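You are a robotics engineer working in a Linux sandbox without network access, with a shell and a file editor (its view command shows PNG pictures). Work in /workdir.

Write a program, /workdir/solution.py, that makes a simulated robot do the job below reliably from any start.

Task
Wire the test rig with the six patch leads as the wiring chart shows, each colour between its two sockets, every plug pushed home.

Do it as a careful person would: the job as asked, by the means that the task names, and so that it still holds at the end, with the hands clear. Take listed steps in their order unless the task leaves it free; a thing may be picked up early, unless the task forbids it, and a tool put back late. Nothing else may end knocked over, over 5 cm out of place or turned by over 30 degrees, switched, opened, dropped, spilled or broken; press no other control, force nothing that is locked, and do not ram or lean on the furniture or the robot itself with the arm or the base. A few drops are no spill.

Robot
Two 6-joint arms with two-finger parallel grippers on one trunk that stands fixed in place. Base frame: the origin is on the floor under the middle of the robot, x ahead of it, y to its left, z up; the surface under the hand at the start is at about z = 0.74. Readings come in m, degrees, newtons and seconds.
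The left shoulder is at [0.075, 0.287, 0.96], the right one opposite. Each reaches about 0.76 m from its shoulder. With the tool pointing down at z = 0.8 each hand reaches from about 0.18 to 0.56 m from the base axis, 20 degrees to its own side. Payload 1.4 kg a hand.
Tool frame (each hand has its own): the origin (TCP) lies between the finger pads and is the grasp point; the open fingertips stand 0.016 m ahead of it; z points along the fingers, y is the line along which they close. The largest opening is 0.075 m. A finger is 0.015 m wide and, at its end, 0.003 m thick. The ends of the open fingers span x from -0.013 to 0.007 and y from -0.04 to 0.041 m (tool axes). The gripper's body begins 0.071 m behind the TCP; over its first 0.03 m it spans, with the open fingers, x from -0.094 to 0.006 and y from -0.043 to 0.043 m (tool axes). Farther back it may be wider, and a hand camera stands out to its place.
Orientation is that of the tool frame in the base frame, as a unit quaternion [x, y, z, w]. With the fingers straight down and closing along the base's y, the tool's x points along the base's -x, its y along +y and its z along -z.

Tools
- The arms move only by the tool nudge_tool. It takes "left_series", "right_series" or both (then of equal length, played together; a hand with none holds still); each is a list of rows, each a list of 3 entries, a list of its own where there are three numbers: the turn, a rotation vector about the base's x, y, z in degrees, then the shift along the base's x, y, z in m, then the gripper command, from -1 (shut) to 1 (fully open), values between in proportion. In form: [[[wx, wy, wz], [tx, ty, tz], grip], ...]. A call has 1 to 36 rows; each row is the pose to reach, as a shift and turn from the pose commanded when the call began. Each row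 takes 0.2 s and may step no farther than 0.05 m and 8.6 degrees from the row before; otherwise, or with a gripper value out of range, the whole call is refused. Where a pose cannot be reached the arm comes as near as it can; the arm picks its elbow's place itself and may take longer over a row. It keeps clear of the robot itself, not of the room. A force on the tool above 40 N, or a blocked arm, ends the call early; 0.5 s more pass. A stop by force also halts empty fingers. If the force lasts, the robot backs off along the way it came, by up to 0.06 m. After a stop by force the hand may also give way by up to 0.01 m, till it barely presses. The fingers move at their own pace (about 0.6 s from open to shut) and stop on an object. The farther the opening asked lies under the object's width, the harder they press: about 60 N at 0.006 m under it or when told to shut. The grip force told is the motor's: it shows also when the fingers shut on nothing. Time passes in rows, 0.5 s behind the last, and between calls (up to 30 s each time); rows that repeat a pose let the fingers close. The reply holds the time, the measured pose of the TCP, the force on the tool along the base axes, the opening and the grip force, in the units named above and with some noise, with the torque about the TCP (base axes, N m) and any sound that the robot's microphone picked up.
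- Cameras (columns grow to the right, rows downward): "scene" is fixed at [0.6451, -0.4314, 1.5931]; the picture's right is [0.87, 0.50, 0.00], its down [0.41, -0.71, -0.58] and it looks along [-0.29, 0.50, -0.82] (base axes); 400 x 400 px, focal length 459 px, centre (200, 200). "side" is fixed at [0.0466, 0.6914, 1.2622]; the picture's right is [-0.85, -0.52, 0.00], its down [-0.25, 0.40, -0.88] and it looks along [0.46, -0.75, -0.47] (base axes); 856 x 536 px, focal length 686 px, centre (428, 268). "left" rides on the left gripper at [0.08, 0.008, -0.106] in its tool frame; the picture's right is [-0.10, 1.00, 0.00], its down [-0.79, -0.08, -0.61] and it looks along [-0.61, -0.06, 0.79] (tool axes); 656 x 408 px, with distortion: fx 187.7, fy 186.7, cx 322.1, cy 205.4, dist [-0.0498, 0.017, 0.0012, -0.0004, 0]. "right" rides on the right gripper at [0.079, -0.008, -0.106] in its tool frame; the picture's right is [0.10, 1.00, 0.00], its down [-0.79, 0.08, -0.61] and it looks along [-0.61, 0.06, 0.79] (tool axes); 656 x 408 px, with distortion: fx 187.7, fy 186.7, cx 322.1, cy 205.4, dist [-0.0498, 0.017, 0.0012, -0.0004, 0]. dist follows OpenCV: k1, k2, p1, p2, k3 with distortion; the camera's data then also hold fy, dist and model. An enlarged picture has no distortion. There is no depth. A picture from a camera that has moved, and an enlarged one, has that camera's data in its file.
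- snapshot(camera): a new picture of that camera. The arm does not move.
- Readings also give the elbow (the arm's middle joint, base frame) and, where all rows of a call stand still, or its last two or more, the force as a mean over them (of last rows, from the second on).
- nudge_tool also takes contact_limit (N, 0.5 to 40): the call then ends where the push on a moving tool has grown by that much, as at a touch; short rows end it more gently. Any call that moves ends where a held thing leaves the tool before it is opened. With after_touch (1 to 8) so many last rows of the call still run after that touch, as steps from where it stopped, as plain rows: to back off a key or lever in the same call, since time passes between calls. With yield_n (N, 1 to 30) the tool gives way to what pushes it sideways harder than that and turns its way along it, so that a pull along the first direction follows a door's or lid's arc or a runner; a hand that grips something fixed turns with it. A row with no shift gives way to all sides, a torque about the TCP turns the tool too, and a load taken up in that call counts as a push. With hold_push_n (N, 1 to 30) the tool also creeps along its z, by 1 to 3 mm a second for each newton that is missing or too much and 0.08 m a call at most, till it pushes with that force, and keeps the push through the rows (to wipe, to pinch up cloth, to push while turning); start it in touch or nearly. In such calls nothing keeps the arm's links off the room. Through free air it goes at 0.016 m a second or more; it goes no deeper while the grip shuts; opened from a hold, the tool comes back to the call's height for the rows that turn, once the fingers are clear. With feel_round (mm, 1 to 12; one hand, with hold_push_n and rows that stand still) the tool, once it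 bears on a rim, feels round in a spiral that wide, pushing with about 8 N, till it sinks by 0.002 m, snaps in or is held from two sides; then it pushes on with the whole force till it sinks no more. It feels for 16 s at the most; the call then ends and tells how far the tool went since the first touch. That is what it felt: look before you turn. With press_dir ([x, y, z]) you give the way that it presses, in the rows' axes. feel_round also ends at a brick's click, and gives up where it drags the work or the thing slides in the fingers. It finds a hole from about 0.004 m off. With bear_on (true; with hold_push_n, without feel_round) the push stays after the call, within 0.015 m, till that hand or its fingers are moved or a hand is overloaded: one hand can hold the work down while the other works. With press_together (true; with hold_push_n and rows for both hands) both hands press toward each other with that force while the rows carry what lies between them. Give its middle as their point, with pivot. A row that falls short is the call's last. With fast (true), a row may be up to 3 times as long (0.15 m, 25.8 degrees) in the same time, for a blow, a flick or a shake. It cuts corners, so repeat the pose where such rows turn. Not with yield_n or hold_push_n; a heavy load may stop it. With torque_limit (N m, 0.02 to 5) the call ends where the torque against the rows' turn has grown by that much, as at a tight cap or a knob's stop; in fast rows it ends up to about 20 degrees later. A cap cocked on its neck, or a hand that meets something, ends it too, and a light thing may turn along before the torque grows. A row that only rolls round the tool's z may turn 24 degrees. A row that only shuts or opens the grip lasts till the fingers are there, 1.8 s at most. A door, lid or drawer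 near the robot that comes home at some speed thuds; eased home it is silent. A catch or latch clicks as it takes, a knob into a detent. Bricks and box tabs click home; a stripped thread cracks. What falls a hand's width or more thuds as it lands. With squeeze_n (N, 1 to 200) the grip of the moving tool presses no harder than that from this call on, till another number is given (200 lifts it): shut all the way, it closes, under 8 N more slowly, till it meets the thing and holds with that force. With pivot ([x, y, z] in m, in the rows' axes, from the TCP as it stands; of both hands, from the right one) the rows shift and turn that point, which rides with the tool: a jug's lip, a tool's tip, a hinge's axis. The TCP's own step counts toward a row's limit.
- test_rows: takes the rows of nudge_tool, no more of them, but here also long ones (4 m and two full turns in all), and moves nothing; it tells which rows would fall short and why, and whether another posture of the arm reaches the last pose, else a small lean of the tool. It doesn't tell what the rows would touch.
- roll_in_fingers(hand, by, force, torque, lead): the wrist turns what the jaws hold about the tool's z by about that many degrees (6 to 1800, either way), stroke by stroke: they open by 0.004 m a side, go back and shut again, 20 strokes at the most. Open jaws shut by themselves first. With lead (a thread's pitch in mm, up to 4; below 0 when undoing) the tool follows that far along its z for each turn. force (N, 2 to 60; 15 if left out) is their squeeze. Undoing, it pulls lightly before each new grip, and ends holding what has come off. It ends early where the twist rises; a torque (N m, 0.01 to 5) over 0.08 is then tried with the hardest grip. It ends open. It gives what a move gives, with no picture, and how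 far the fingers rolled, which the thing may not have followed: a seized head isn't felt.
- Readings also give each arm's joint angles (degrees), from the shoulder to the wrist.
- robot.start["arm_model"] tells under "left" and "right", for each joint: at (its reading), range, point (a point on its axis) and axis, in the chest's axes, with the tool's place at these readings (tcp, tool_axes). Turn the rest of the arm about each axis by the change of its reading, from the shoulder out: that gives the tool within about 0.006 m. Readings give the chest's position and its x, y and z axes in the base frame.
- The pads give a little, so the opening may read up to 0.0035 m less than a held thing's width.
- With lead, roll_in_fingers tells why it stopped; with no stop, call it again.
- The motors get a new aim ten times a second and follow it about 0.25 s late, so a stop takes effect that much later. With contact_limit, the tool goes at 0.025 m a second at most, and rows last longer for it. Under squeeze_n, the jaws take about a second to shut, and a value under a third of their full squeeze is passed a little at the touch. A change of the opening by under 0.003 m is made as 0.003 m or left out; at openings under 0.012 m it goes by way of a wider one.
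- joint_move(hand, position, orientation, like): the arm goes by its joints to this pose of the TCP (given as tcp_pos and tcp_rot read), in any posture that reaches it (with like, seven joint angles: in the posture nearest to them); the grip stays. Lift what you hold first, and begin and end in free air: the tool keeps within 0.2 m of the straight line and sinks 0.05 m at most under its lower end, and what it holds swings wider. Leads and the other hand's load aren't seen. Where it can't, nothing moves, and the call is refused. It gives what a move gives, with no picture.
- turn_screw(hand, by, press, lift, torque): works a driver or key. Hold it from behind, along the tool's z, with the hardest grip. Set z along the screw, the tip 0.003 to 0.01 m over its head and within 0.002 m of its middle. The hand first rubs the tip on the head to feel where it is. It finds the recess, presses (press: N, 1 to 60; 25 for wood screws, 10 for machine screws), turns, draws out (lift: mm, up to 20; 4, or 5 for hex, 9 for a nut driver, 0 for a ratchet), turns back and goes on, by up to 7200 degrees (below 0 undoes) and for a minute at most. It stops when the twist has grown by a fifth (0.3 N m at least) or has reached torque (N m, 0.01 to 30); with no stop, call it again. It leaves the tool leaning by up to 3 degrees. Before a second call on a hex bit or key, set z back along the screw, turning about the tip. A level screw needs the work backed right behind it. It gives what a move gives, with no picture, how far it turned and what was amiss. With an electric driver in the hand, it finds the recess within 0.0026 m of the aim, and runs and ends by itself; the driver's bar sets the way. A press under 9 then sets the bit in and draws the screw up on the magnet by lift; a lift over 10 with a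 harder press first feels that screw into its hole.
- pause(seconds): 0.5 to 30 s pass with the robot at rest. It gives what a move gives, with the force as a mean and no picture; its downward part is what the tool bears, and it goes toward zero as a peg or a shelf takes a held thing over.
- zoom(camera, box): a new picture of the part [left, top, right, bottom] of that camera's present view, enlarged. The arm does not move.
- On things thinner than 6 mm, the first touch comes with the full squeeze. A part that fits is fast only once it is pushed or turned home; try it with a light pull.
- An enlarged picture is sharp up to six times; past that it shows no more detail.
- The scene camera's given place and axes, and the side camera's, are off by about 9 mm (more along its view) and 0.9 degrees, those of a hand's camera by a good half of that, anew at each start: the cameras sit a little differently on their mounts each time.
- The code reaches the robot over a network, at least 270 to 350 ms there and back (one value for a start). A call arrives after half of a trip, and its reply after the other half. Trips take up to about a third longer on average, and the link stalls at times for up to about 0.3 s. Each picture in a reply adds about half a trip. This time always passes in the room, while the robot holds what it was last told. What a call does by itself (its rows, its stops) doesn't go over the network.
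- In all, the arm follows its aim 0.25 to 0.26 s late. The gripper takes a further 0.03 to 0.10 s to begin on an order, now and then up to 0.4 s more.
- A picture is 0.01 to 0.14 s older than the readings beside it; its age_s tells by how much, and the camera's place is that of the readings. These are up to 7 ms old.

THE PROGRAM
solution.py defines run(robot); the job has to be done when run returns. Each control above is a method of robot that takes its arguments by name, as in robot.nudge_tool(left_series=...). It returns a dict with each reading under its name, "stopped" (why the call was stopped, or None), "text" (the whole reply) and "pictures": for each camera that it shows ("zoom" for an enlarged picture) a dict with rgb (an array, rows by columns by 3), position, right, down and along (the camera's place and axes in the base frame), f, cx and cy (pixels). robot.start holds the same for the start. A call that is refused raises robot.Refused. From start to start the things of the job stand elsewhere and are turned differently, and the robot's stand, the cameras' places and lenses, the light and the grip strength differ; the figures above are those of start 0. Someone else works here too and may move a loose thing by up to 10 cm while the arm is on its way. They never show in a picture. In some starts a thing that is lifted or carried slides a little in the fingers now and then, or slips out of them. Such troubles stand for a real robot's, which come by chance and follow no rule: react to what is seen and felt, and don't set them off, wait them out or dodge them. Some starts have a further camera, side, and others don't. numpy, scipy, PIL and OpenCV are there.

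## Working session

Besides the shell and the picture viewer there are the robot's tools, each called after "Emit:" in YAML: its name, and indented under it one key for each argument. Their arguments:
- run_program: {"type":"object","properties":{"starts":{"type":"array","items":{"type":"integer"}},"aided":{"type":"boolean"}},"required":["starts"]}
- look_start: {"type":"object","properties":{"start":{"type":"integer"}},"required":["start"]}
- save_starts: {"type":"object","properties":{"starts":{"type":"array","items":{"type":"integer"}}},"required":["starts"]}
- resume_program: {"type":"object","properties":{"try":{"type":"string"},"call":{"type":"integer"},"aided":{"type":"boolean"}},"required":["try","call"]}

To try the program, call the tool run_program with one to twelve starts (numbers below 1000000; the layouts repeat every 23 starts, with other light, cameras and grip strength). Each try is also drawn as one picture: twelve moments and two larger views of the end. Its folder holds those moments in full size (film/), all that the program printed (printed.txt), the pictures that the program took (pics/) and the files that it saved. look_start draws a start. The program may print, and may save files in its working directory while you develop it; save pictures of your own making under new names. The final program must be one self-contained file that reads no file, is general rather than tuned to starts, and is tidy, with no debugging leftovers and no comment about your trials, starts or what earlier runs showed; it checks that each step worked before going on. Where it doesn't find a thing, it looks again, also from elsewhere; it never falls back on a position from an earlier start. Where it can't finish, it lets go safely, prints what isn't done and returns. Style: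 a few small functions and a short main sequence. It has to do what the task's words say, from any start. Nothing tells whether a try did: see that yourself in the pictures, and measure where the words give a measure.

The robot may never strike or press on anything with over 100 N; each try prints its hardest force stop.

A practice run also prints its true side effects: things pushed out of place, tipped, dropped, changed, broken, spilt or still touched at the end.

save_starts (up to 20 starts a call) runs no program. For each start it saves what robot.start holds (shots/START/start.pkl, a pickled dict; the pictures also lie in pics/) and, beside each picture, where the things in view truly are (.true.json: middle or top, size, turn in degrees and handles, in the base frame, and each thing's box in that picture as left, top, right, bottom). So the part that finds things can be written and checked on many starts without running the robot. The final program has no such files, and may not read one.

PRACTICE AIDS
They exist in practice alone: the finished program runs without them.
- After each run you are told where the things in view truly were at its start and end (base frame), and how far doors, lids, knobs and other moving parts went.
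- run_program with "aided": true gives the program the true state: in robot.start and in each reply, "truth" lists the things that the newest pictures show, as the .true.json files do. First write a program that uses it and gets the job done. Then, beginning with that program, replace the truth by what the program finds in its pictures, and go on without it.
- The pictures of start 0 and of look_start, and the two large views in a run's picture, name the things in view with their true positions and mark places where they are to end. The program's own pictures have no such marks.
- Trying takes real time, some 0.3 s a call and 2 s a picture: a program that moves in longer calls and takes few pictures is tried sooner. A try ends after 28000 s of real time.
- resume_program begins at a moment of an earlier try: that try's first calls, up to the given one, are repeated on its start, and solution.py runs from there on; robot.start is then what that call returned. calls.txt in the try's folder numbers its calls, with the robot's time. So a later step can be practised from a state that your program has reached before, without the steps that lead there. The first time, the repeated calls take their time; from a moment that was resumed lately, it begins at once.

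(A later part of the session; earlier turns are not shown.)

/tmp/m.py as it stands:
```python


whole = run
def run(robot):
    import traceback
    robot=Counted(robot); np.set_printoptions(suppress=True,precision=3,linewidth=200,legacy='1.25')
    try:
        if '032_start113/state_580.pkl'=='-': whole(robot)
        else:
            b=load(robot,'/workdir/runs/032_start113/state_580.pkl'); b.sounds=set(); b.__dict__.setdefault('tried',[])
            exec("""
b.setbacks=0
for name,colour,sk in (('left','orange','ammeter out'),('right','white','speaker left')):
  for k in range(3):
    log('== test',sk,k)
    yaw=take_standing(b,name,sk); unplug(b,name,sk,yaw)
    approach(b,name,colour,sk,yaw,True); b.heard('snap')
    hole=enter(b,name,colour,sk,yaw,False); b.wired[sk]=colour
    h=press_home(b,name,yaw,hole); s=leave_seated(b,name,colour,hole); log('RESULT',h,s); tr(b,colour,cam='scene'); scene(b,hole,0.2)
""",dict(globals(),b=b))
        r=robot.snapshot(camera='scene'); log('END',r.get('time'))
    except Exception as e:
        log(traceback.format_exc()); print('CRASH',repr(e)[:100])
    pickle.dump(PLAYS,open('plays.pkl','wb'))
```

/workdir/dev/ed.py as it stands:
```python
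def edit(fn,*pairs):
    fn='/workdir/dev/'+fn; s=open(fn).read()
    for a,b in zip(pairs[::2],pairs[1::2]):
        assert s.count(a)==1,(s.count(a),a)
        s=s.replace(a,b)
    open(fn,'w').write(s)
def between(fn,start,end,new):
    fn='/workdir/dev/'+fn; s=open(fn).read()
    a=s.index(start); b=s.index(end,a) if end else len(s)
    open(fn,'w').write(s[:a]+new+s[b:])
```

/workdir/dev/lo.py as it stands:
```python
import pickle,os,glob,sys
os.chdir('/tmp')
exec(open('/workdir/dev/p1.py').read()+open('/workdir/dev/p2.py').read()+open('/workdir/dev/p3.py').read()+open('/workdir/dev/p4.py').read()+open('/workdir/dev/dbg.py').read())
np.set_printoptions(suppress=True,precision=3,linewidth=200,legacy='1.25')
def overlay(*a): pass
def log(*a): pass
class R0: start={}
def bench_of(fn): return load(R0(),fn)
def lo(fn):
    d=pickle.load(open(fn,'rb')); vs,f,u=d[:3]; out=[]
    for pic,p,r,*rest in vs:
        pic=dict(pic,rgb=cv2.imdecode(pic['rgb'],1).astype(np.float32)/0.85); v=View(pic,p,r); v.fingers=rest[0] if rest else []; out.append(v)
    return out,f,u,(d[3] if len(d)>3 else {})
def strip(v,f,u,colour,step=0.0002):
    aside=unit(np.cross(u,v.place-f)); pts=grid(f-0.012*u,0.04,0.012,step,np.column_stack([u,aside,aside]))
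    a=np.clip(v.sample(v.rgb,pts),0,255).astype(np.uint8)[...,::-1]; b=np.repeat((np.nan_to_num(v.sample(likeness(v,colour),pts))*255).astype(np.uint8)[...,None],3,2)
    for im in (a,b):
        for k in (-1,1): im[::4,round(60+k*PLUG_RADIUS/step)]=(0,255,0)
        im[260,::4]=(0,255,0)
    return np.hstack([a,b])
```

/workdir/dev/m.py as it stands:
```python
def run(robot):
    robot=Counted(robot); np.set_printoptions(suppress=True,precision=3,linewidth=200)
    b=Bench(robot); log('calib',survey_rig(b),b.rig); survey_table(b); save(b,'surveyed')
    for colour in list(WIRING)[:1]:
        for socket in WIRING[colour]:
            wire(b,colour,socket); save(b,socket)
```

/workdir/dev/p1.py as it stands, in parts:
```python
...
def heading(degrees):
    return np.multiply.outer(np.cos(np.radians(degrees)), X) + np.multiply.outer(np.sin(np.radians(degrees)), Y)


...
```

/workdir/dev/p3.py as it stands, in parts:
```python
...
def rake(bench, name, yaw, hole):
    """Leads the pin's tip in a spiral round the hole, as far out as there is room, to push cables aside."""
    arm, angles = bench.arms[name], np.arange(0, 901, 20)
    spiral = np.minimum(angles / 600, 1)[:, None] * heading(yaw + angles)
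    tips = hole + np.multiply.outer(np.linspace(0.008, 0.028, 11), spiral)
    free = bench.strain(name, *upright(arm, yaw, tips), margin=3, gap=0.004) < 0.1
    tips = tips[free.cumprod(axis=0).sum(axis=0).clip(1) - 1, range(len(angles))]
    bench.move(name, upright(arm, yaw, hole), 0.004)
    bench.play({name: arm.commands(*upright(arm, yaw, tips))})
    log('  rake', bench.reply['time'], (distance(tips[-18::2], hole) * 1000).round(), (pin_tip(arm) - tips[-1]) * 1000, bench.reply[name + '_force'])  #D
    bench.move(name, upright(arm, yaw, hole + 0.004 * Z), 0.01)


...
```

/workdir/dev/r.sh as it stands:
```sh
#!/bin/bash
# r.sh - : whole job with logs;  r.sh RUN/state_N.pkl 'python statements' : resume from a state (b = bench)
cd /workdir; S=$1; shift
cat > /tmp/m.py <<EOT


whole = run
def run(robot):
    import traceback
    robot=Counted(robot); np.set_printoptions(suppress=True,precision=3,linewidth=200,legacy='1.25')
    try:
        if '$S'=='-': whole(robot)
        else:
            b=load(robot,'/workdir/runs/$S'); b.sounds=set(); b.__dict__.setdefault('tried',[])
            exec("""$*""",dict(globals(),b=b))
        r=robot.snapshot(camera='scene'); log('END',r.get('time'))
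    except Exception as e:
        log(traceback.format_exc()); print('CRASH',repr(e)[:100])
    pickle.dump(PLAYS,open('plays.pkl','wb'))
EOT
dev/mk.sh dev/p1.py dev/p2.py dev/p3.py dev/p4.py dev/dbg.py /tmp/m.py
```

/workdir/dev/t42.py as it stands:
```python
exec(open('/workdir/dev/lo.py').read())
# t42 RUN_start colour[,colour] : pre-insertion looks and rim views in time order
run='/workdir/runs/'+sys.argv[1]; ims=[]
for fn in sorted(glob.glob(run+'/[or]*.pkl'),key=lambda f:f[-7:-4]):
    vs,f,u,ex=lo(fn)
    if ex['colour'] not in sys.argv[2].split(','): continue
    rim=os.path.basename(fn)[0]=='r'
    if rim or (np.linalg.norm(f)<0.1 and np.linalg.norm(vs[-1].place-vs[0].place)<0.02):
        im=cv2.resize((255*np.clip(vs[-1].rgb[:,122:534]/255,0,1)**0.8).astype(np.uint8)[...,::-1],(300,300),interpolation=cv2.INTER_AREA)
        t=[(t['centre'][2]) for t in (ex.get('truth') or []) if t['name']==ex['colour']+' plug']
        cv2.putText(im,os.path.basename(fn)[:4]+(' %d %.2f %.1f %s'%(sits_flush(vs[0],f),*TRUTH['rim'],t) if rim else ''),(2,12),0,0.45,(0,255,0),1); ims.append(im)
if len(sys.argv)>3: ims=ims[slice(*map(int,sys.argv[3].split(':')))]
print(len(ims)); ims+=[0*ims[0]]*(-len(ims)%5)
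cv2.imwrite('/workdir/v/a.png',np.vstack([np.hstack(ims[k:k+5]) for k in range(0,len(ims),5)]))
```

Emit:
resume_program:
  try: "032_start113"
  call: 580
  aided: true

```text
start 113: the program ran to its end; ended at 1650 s after 235 calls; force stops 1, the hardest at 44 N; side effects: none; picture: runs/033_start113/film.png
truly, at the start (base frame, m): red patch lead middle [0.33, -0.292, 0.742]; red plug middle [0.437, -0.317, 0.746], turned 86.0 degrees; red plug middle [0.44, -0.283, 0.746], turned 86.0 degrees; orange patch lead middle [0.454, 0.249, 0.742]; orange plug middle [0.561, 0.219, 0.746], turned 86.0 degrees; orange plug middle [0.564, 0.253, 0.746], turned 86.0 degrees; black patch lead middle [0.35, -0.026, 0.742]; black plug middle [0.368, 0.083, 0.746], turned 180.0 degrees; black plug middle [0.334, 0.083, 0.746], turned 180.0 degrees; yellow patch lead middle [0.297, -0.03, 0.742]; yellow plug middle [0.269, -0.137, 0.746], turned -6.0 degrees; yellow plug middle [0.302, -0.141, 0.746], turned -6.0 degrees; white patch lead middle [0.369, 0.151, 0.742]; white plug middle [0.473, 0.189, 0.746], turned 119.0 degrees; white plug middle [0.456, 0.218, 0.746], turned 119.0 degrees; blue patch lead middle [0.302, -0.181, 0.742]
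truly, at the end (base frame, m): red patch lead middle [0.33, -0.292, 0.742]; red plug middle [0.437, -0.317, 0.746], turned 86.0 degrees; red plug middle [0.44, -0.283, 0.746], turned 86.0 degrees; orange patch lead middle [0.447, 0.078, 0.799]; orange plug middle [0.448, 0.082, 0.783], turned -142.0 degrees; orange plug middle [0.448, 0.018, 0.783], turned 82.0 degrees; black patch lead middle [0.526, 0.019, 0.811]; black plug middle [0.448, -0.021, 0.783], turned -97.0 degrees; black plug middle [0.512, 0.082, 0.783], turned -42.0 degrees; yellow patch lead middle [0.526, -0.046, 0.802]; yellow plug middle [0.448, -0.06, 0.783], turned -38.0 degrees; yellow plug middle [0.512, -0.004, 0.783], turned 100.0 degrees; white patch lead middle [0.528, -0.117, 0.806]; white plug middle [0.448, -0.138, 0.783], turned -48.0 degrees; white plug middle [0.512, -0.09, 0.783], turned 88.0 degrees; blue patch lead middle [0.493, -0.093, 0.805]
```

```bash
cd /workdir; grep -n "== test\|RESULT\|truth\|rake\|rim\|NOTE\|draw\|held\|  in " runs/033_start113/log.txt | cut -c1-200; python3 dev/t42.py 033_start113 white,orange
```

```text
1:== test ammeter out 0
7:NOTE 1213.9 None ['heard: pop']
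9:  draw out [-0.0039, 0.1242, 0.1429]
10:  held [-1.1939, -0.3327, -3.0507] slant 20.0 19.9 0.2643 1.0
13:  rake 1235.9 [26.0, 28.0, 28.0, 28.0, 28.0, 28.0, 28.0, 28.0, 28.0] [-1.6103, -1.0804, 0.6744] [-5.3, 0.9, 0.1]
14:  held [0.1306, -0.0115, 0.1916] slant 19.9 20.0 0.1258 0.75
19:  in 0 [-1.4479, 1.0359, -9.0247]
39:  rim 0.99 3.0
40:  rim 0.89 3.4
41:  rim 0.87 3.4
42:RESULT False False
43:  truth  [([0.448, 0.082, 0.785], -142.0, 1), ([0.448, 0.018, 0.783], 83.0, 1)]  
44:== test ammeter out 1
52:  draw out [-0.1095, -0.0587, 0.1429]
53:  held [-1.1994, -0.4358, -3.1226] slant 20.0 19.9 0.2818 1.0
56:  rake 1350.6 [26.0, 28.0, 28.0, 28.0, 28.0, 28.0, 28.0, 28.0, 28.0] [-1.3205, -1.5075, 0.0866] [-8.2, 3.9, 0.1]
57:  held [0.141, 0.3509, 0.3131] slant 19.9 20.0 0.1471 0.4375
62:  in 0 [-1.7726, 1.6855, -9.8377]
63:NOTE 1363.4 None ['heard: snap']
67:  rim 1.0 1.0
68:RESULT True True
69:  truth  [([0.448, 0.082, 0.783], -142.0, 0), ([0.448, 0.018, 0.783], 82.0, 0)]  
70:== test ammeter out 2
77:NOTE 1398.5 None ['heard: pop']
79:  draw out [0.057, 0.1079, 0.1429]
80:  held [-0.0302, -0.4265, -0.1242] slant 20.0 20.0 0.2777 0.625
83:  rake 1420.0 [26.0, 28.0, 28.0, 28.0, 28.0, 28.0, 28.0, 28.0, 28.0] [-1.9319, -4.5103, 0.0076] [-7.6, 3.8, 1.1]
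84:  held [0.2105, -0.2209, -0.0166] slant 20.0 20.3 0.0995 0.375
89:  in 0 [-0.3851, 0.3118, -8.7412]
90:NOTE 1433.3 None ['heard: snap']
94:  rim 0.69 0.6
95:  rim 0.84 0.6
96:  rim 1.0 0.6
97:RESULT True True
98:  truth  [([0.448, 0.082, 0.783], -142.0, 1), ([0.448, 0.018, 0.783], 82.0, 0)]  
99:== test speaker left 0
102:NOTE 1464.9 None ['heard: pop']
104:  draw out [-0.0043, 0.1204, 0.1429]
105:  held [-1.4412, -0.9967, -3.8198] slant 20.0 19.9 -0.175 0.625
108:  rake 1488.2 [26.0, 28.0, 28.0, 28.0, 28.0, 22.0, 10.0, 28.0, 28.0] [-56.7513, -24.0347, -0.4525] [-11.2, -5.8, 4.9]
109:  held [0.0554, 0.1618, 0.0021] slant 19.9 20.0 -0.0995 0.8125
114:  in 0 [-0.3728, -0.8125, -10.3921]
115:NOTE 1501.6 None ['heard: snap']
119:  rim 1.0 0.6
120:RESULT True True
121:  truth  [([0.448, -0.138, 0.783], -47.0, 0), ([0.512, -0.09, 0.783], 88.0, 0)]  
122:== test speaker left 1
126:NOTE 1533.0 None ['heard: pop']
128:  draw out [-0.0652, 0.1041, 0.1429]
129:  held [3.1182, -1.2499, 8.1738] slant 20.0 20.3 0.1337 0.3125
132:  rake 1555.7 [26.0, 28.0, 28.0, 28.0, 28.0, 26.0, 16.0, 28.0, 28.0] [-4.5821, 1.7974, -0.7571] [-6.7, -3.8, -0.5]
133:  held [-2.2193, 0.0862, -6.4613] slant 20.3 20.6 0.1638 0.875
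138:  in 0 [-1.8268, -0.9995, -12.3538]
139:NOTE 1569.4 None ['heard: snap']
143:  rim 1.0 0.6
144:RESULT True True
145:  truth  [([0.448, -0.138, 0.783], -47.0, 0), ([0.512, -0.09, 0.783], 88.0, 0)]  
146:== test speaker left 2
151:NOTE 1600.0 None ['heard: pop']
153:  draw out [-0.1099, -0.0625, 0.1429]
154:  held [0.1189, -0.8987, 0.0478] slant 20.0 20.1 -0.066 0.6875
157:  rake 1624.7 [26.0, 28.0, 28.0, 28.0, 28.0, 24.0, 12.0, 28.0, 28.0] [-57.6474, -19.9897, -10.5276] [-9.4, -4.3, 0.5]
158:  held [0.0052, -0.1068, -0.1756] slant 20.1 20.2 -0.024 0.6875
163:  in 0 [-1.3974, -1.7694, -11.2148]
164:NOTE 1638.5 None ['heard: snap']
168:  rim 1.0 0.6
169:RESULT True True
170:  truth  [([0.448, -0.138, 0.783], -48.0, 0), ([0.512, -0.09, 0.783], 88.0, 0)]  
22
```

View /workdir/v/a.png

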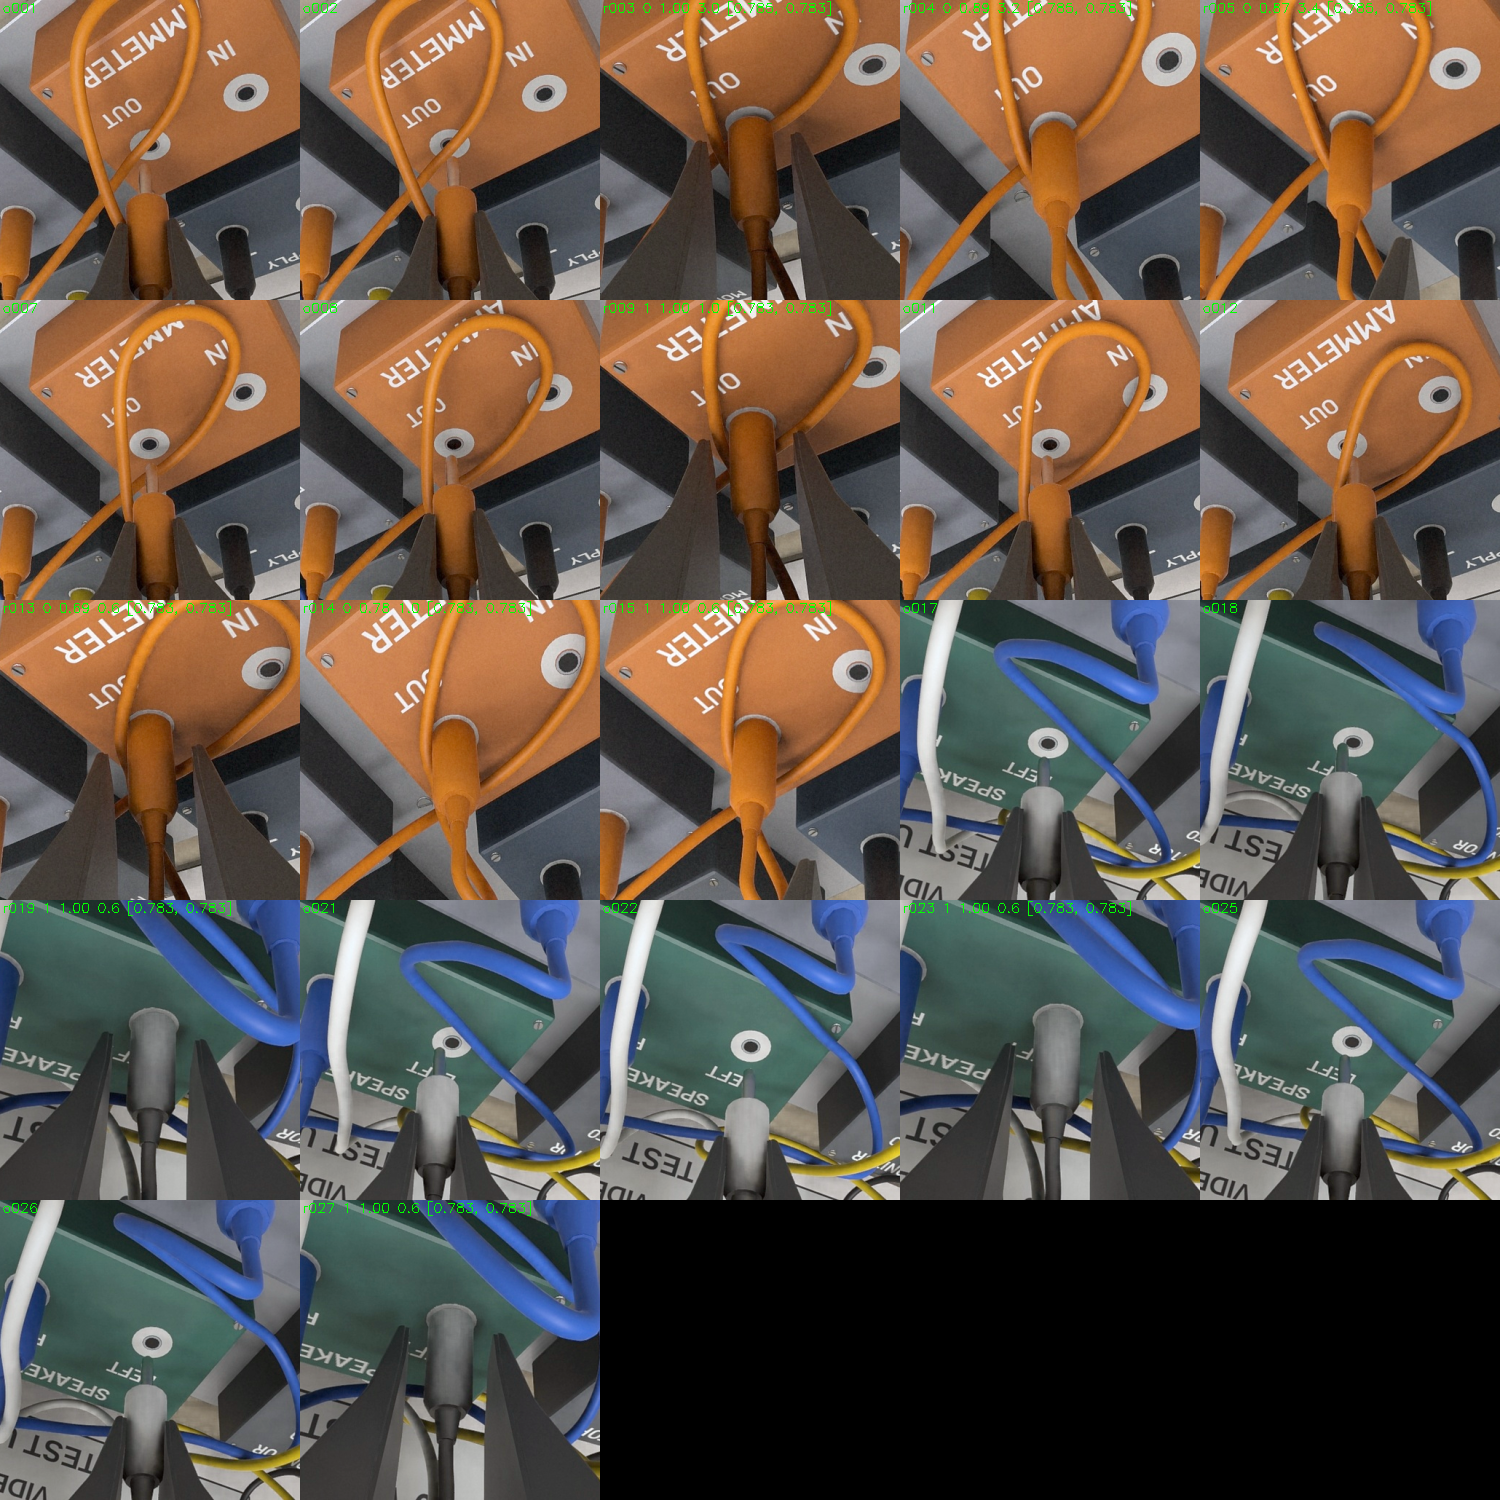

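```bash
cd /workdir; sed -n '1,38p;99,118p' runs/033_start113/log.txt | cut -c1-170; grep -n -i "stop" runs/033_start113/calls.txt | head; grep -c . runs/033_start113/calls.txt
```

```text
== test ammeter out 0
  push 1205.6 -6 [0.0, 0.0] [0.3545, -0.1336, -5.0369] [0.7, 0.2, -7.9] 0.0108
  push 1207.2 -9 [0.0, 0.0] [0.9695, -1.2961, -5.2499] [2.0, -1.2, -11.8] 0.0108
  push 1208.9 -12 [0.0, 0.0] [1.1402, -0.9178, -4.9576] [-3.1, 0.6, -13.2] 0.0108
  push 1210.5 -15 [0.0, 0.0] [1.8614, -0.8349, -4.8031] [-1.0, -0.3, -15.3] 0.0108
  push 1212.2 -18 [0.0, 0.0] [2.2537, -1.2977, -4.6286] [-6.5, 3.1, -17.0] 0.0108
NOTE 1213.9 None ['heard: pop']
  push 1213.9 -21 [0.0, 0.0] [-65.7878, 1.2794, 80.0669] [0.4, -0.1, -0.7] 0.0108
  draw out [-0.0039, 0.1242, 0.1429]
  held [-1.1939, -0.3327, -3.0507] slant 20.0 19.9 0.2643 1.0
  ring [0.2278, -0.1269, 0.0] 0.892
  own ring 0.6794000267982483
  rake 1235.9 [26.0, 28.0, 28.0, 28.0, 28.0, 28.0, 28.0, 28.0, 28.0] [-1.6103, -1.0804, 0.6744] [-5.3, 0.9, 0.1]
  held [0.1306, -0.0115, 0.1916] slant 19.9 20.0 0.1258 0.75
  ring [0.191, -0.1727, 0.0] 0.8942
  own ring 0.6682000160217285
  down 0 [0.0, 0.0, 0.0] [1.3737, -0.229, 0.0] -1.805
  push 1246.5 11 [0.0, 0.0] [-1.2499, 1.0917, -3.0247] [2.9, -1.8, 10.6] 0.0108
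  in 0 [-1.4479, 1.0359, -9.0247]
  push 1248.8 22 [0.0, 0.0] [1.6653, 0.5667, 1.9146] [-0.3, 0.4, 22.0] 0.0108
  push 1250.7 27 [0.0, 0.0] [3.972, 0.6852, -3.0902] [-1.5, 0.1, 25.9] 0.0108
  push 1252.7 30 [2.0, 0.0] [3.762, 1.5847, -3.467] [-1.5, 1.8, 28.5] 0.0108
  push 1254.8 30 [-2.0, 0.0] [3.3238, -1.2798, -3.7059] [2.6, -2.8, 29.3] 0.0108
  push 1257.3 30 [0.0, 2.0] [3.786, -0.837, -3.8472] [-2.4, 0.3, 27.2] 0.0108
  push 1260.0 30 [-0.0, -2.0] [3.0487, 1.713, -3.3198] [2.6, -0.7, 28.3] 0.0108
  push 1262.7 30 [1.0, 1.0] [4.1424, 1.1128, -3.3966] [-2.7, 2.2, 27.5] 0.0108
  push 1265.4 30 [-1.0, -1.0] [3.0511, -0.2629, -3.5431] [1.8, -2.1, 28.8] 0.0108
  push 1267.7 30 [-1.0, 1.0] [3.6705, -1.2987, -3.728] [-2.9, 0.4, 27.8] 0.0108
  push 1269.6 30 [1.0, -1.0] [3.444, 1.4286, -3.4972] [2.3, -1.6, 29.1] 0.0108
  push 1272.0 33 [4.0, 0.0] [3.8973, 1.9822, -3.3782] [-2.1, 3.1, 30.7] 0.0108
  push 1274.7 33 [-4.0, 0.0] [2.4487, -1.2421, -3.474] [2.0, -3.6, 31.3] 0.0108
  push 1278.0 33 [0.0, 4.0] [5.0871, -0.6769, -3.5698] [-5.5, 1.2, 31.4] 0.0108
  push 1281.6 33 [-0.0, -4.0] [0.9954, 1.9521, -3.4735] [4.9, -2.7, 31.2] 0.0104
  push 1285.4 33 [3.0, 3.0] [5.163, 0.1951, -3.872] [-4.7, 3.2, 31.3] 0.0108
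  push 1289.3 33 [-3.0, -3.0] [0.521, -1.1389, -3.9614] [4.7, -3.3, 31.8] 0.0108
  push 1292.4 33 [-3.0, 3.0] [2.392, -1.173, -4.1937] [-4.0, -0.1, 30.8] 0.0108
  push 1294.7 33 [3.0, -3.0] [1.6007, 1.8711, -3.9255] [3.7, -0.1, 32.4] 0.0108
  push 1297.8 2 [0.0, 0.0] [-0.2655, -1.7979, -1.2949] [-4.6, 3.0, 0.9] 0.0104
== test speaker left 0
  push 1461.5 -6 [0.0, 0.0] [1.2811, -0.2069, -4.3772] [-0.8, 0.5, -6.7] 0.0108
  push 1463.2 -9 [0.0, 0.0] [1.7532, -0.9243, 1.2319] [-2.1, -1.3, -5.0] 0.0108
NOTE 1464.9 None ['heard: pop']
  push 1464.9 -12 [0.0, 0.0] [-35.7043, -0.7923, 44.9222] [-2.1, -1.7, -1.8] 0.0108
  draw out [-0.0043, 0.1204, 0.1429]
  held [-1.4412, -0.9967, -3.8198] slant 20.0 19.9 -0.175 0.625
  ring [0.1612, -1.0992, 0.0] 0.954
  own ring 0.9588000178337097
  rake 1488.2 [26.0, 28.0, 28.0, 28.0, 28.0, 22.0, 10.0, 28.0, 28.0] [-56.7513, -24.0347, -0.4525] [-11.2, -5.8, 4.9]
  held [0.0554, 0.1618, 0.0021] slant 19.9 20.0 -0.0995 0.8125
  ring [0.1723, -0.0257, 0.0] 0.8373
  own ring 0.8388000130653381
  down 0 [0.0, 0.0, 0.0] [3.957, 0.1732, 0.0] -3.1269
  push 1499.1 11 [0.0, 0.0] [-0.8109, -0.791, -4.3921] [3.6, 1.3, 8.8] 0.0108
  in 0 [-0.3728, -0.8125, -10.3921]
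NOTE 1501.6 None ['heard: snap']
  push 1501.6 22 [0.0, 0.0] [2.2306, -0.4573, -2.4629] [1.9, 0.8, 21.3] 0.0108
  push 1503.5 27 [0.0, 0.0] [1.9397, -0.8939, -2.7671] [0.1, 1.4, 25.0] 0.0108
  push 1506.7 2 [0.0, 0.0] [1.0195, -0.5564, -2.2091] [3.4, 1.4, 2.0] 0.0108
815
```

```bash
cd /workdir/dev; cat > /tmp/e2.py <<'E'
import sys; sys.path.insert(0,'/workdir/dev')
from ed import *
edit('p3.py','''    """Leads the pin's tip in a spiral round the hole, as far out as there is room, to push cables aside."""
    arm, angles = bench.arms[name], np.arange(0, 901, 20)
    spiral = np.minimum(angles / 600, 1)[:, None] * heading(yaw + angles)
    tips = hole + np.multiply.outer(np.linspace(0.008, 0.028, 11), spiral)
''','''    """Leads the pin's tip in a spiral round the hole, as far out as there is room, to push cables aside.

    The spiral rises outward, so that the tip does not catch on the box's edge."""
    arm, angles = bench.arms[name], np.arange(0, 901, 20)
    radii = np.outer(np.linspace(0.008, 0.026, 10), np.minimum(angles / 600, 1))[..., None]
    tips = hole + radii * heading(yaw + angles) + 0.6 * (radii - 0.01).clip(0) * Z
''')
E
python3 /tmp/e2.py; cd ..; dev/r.sh -
```

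```text
(no output)
```

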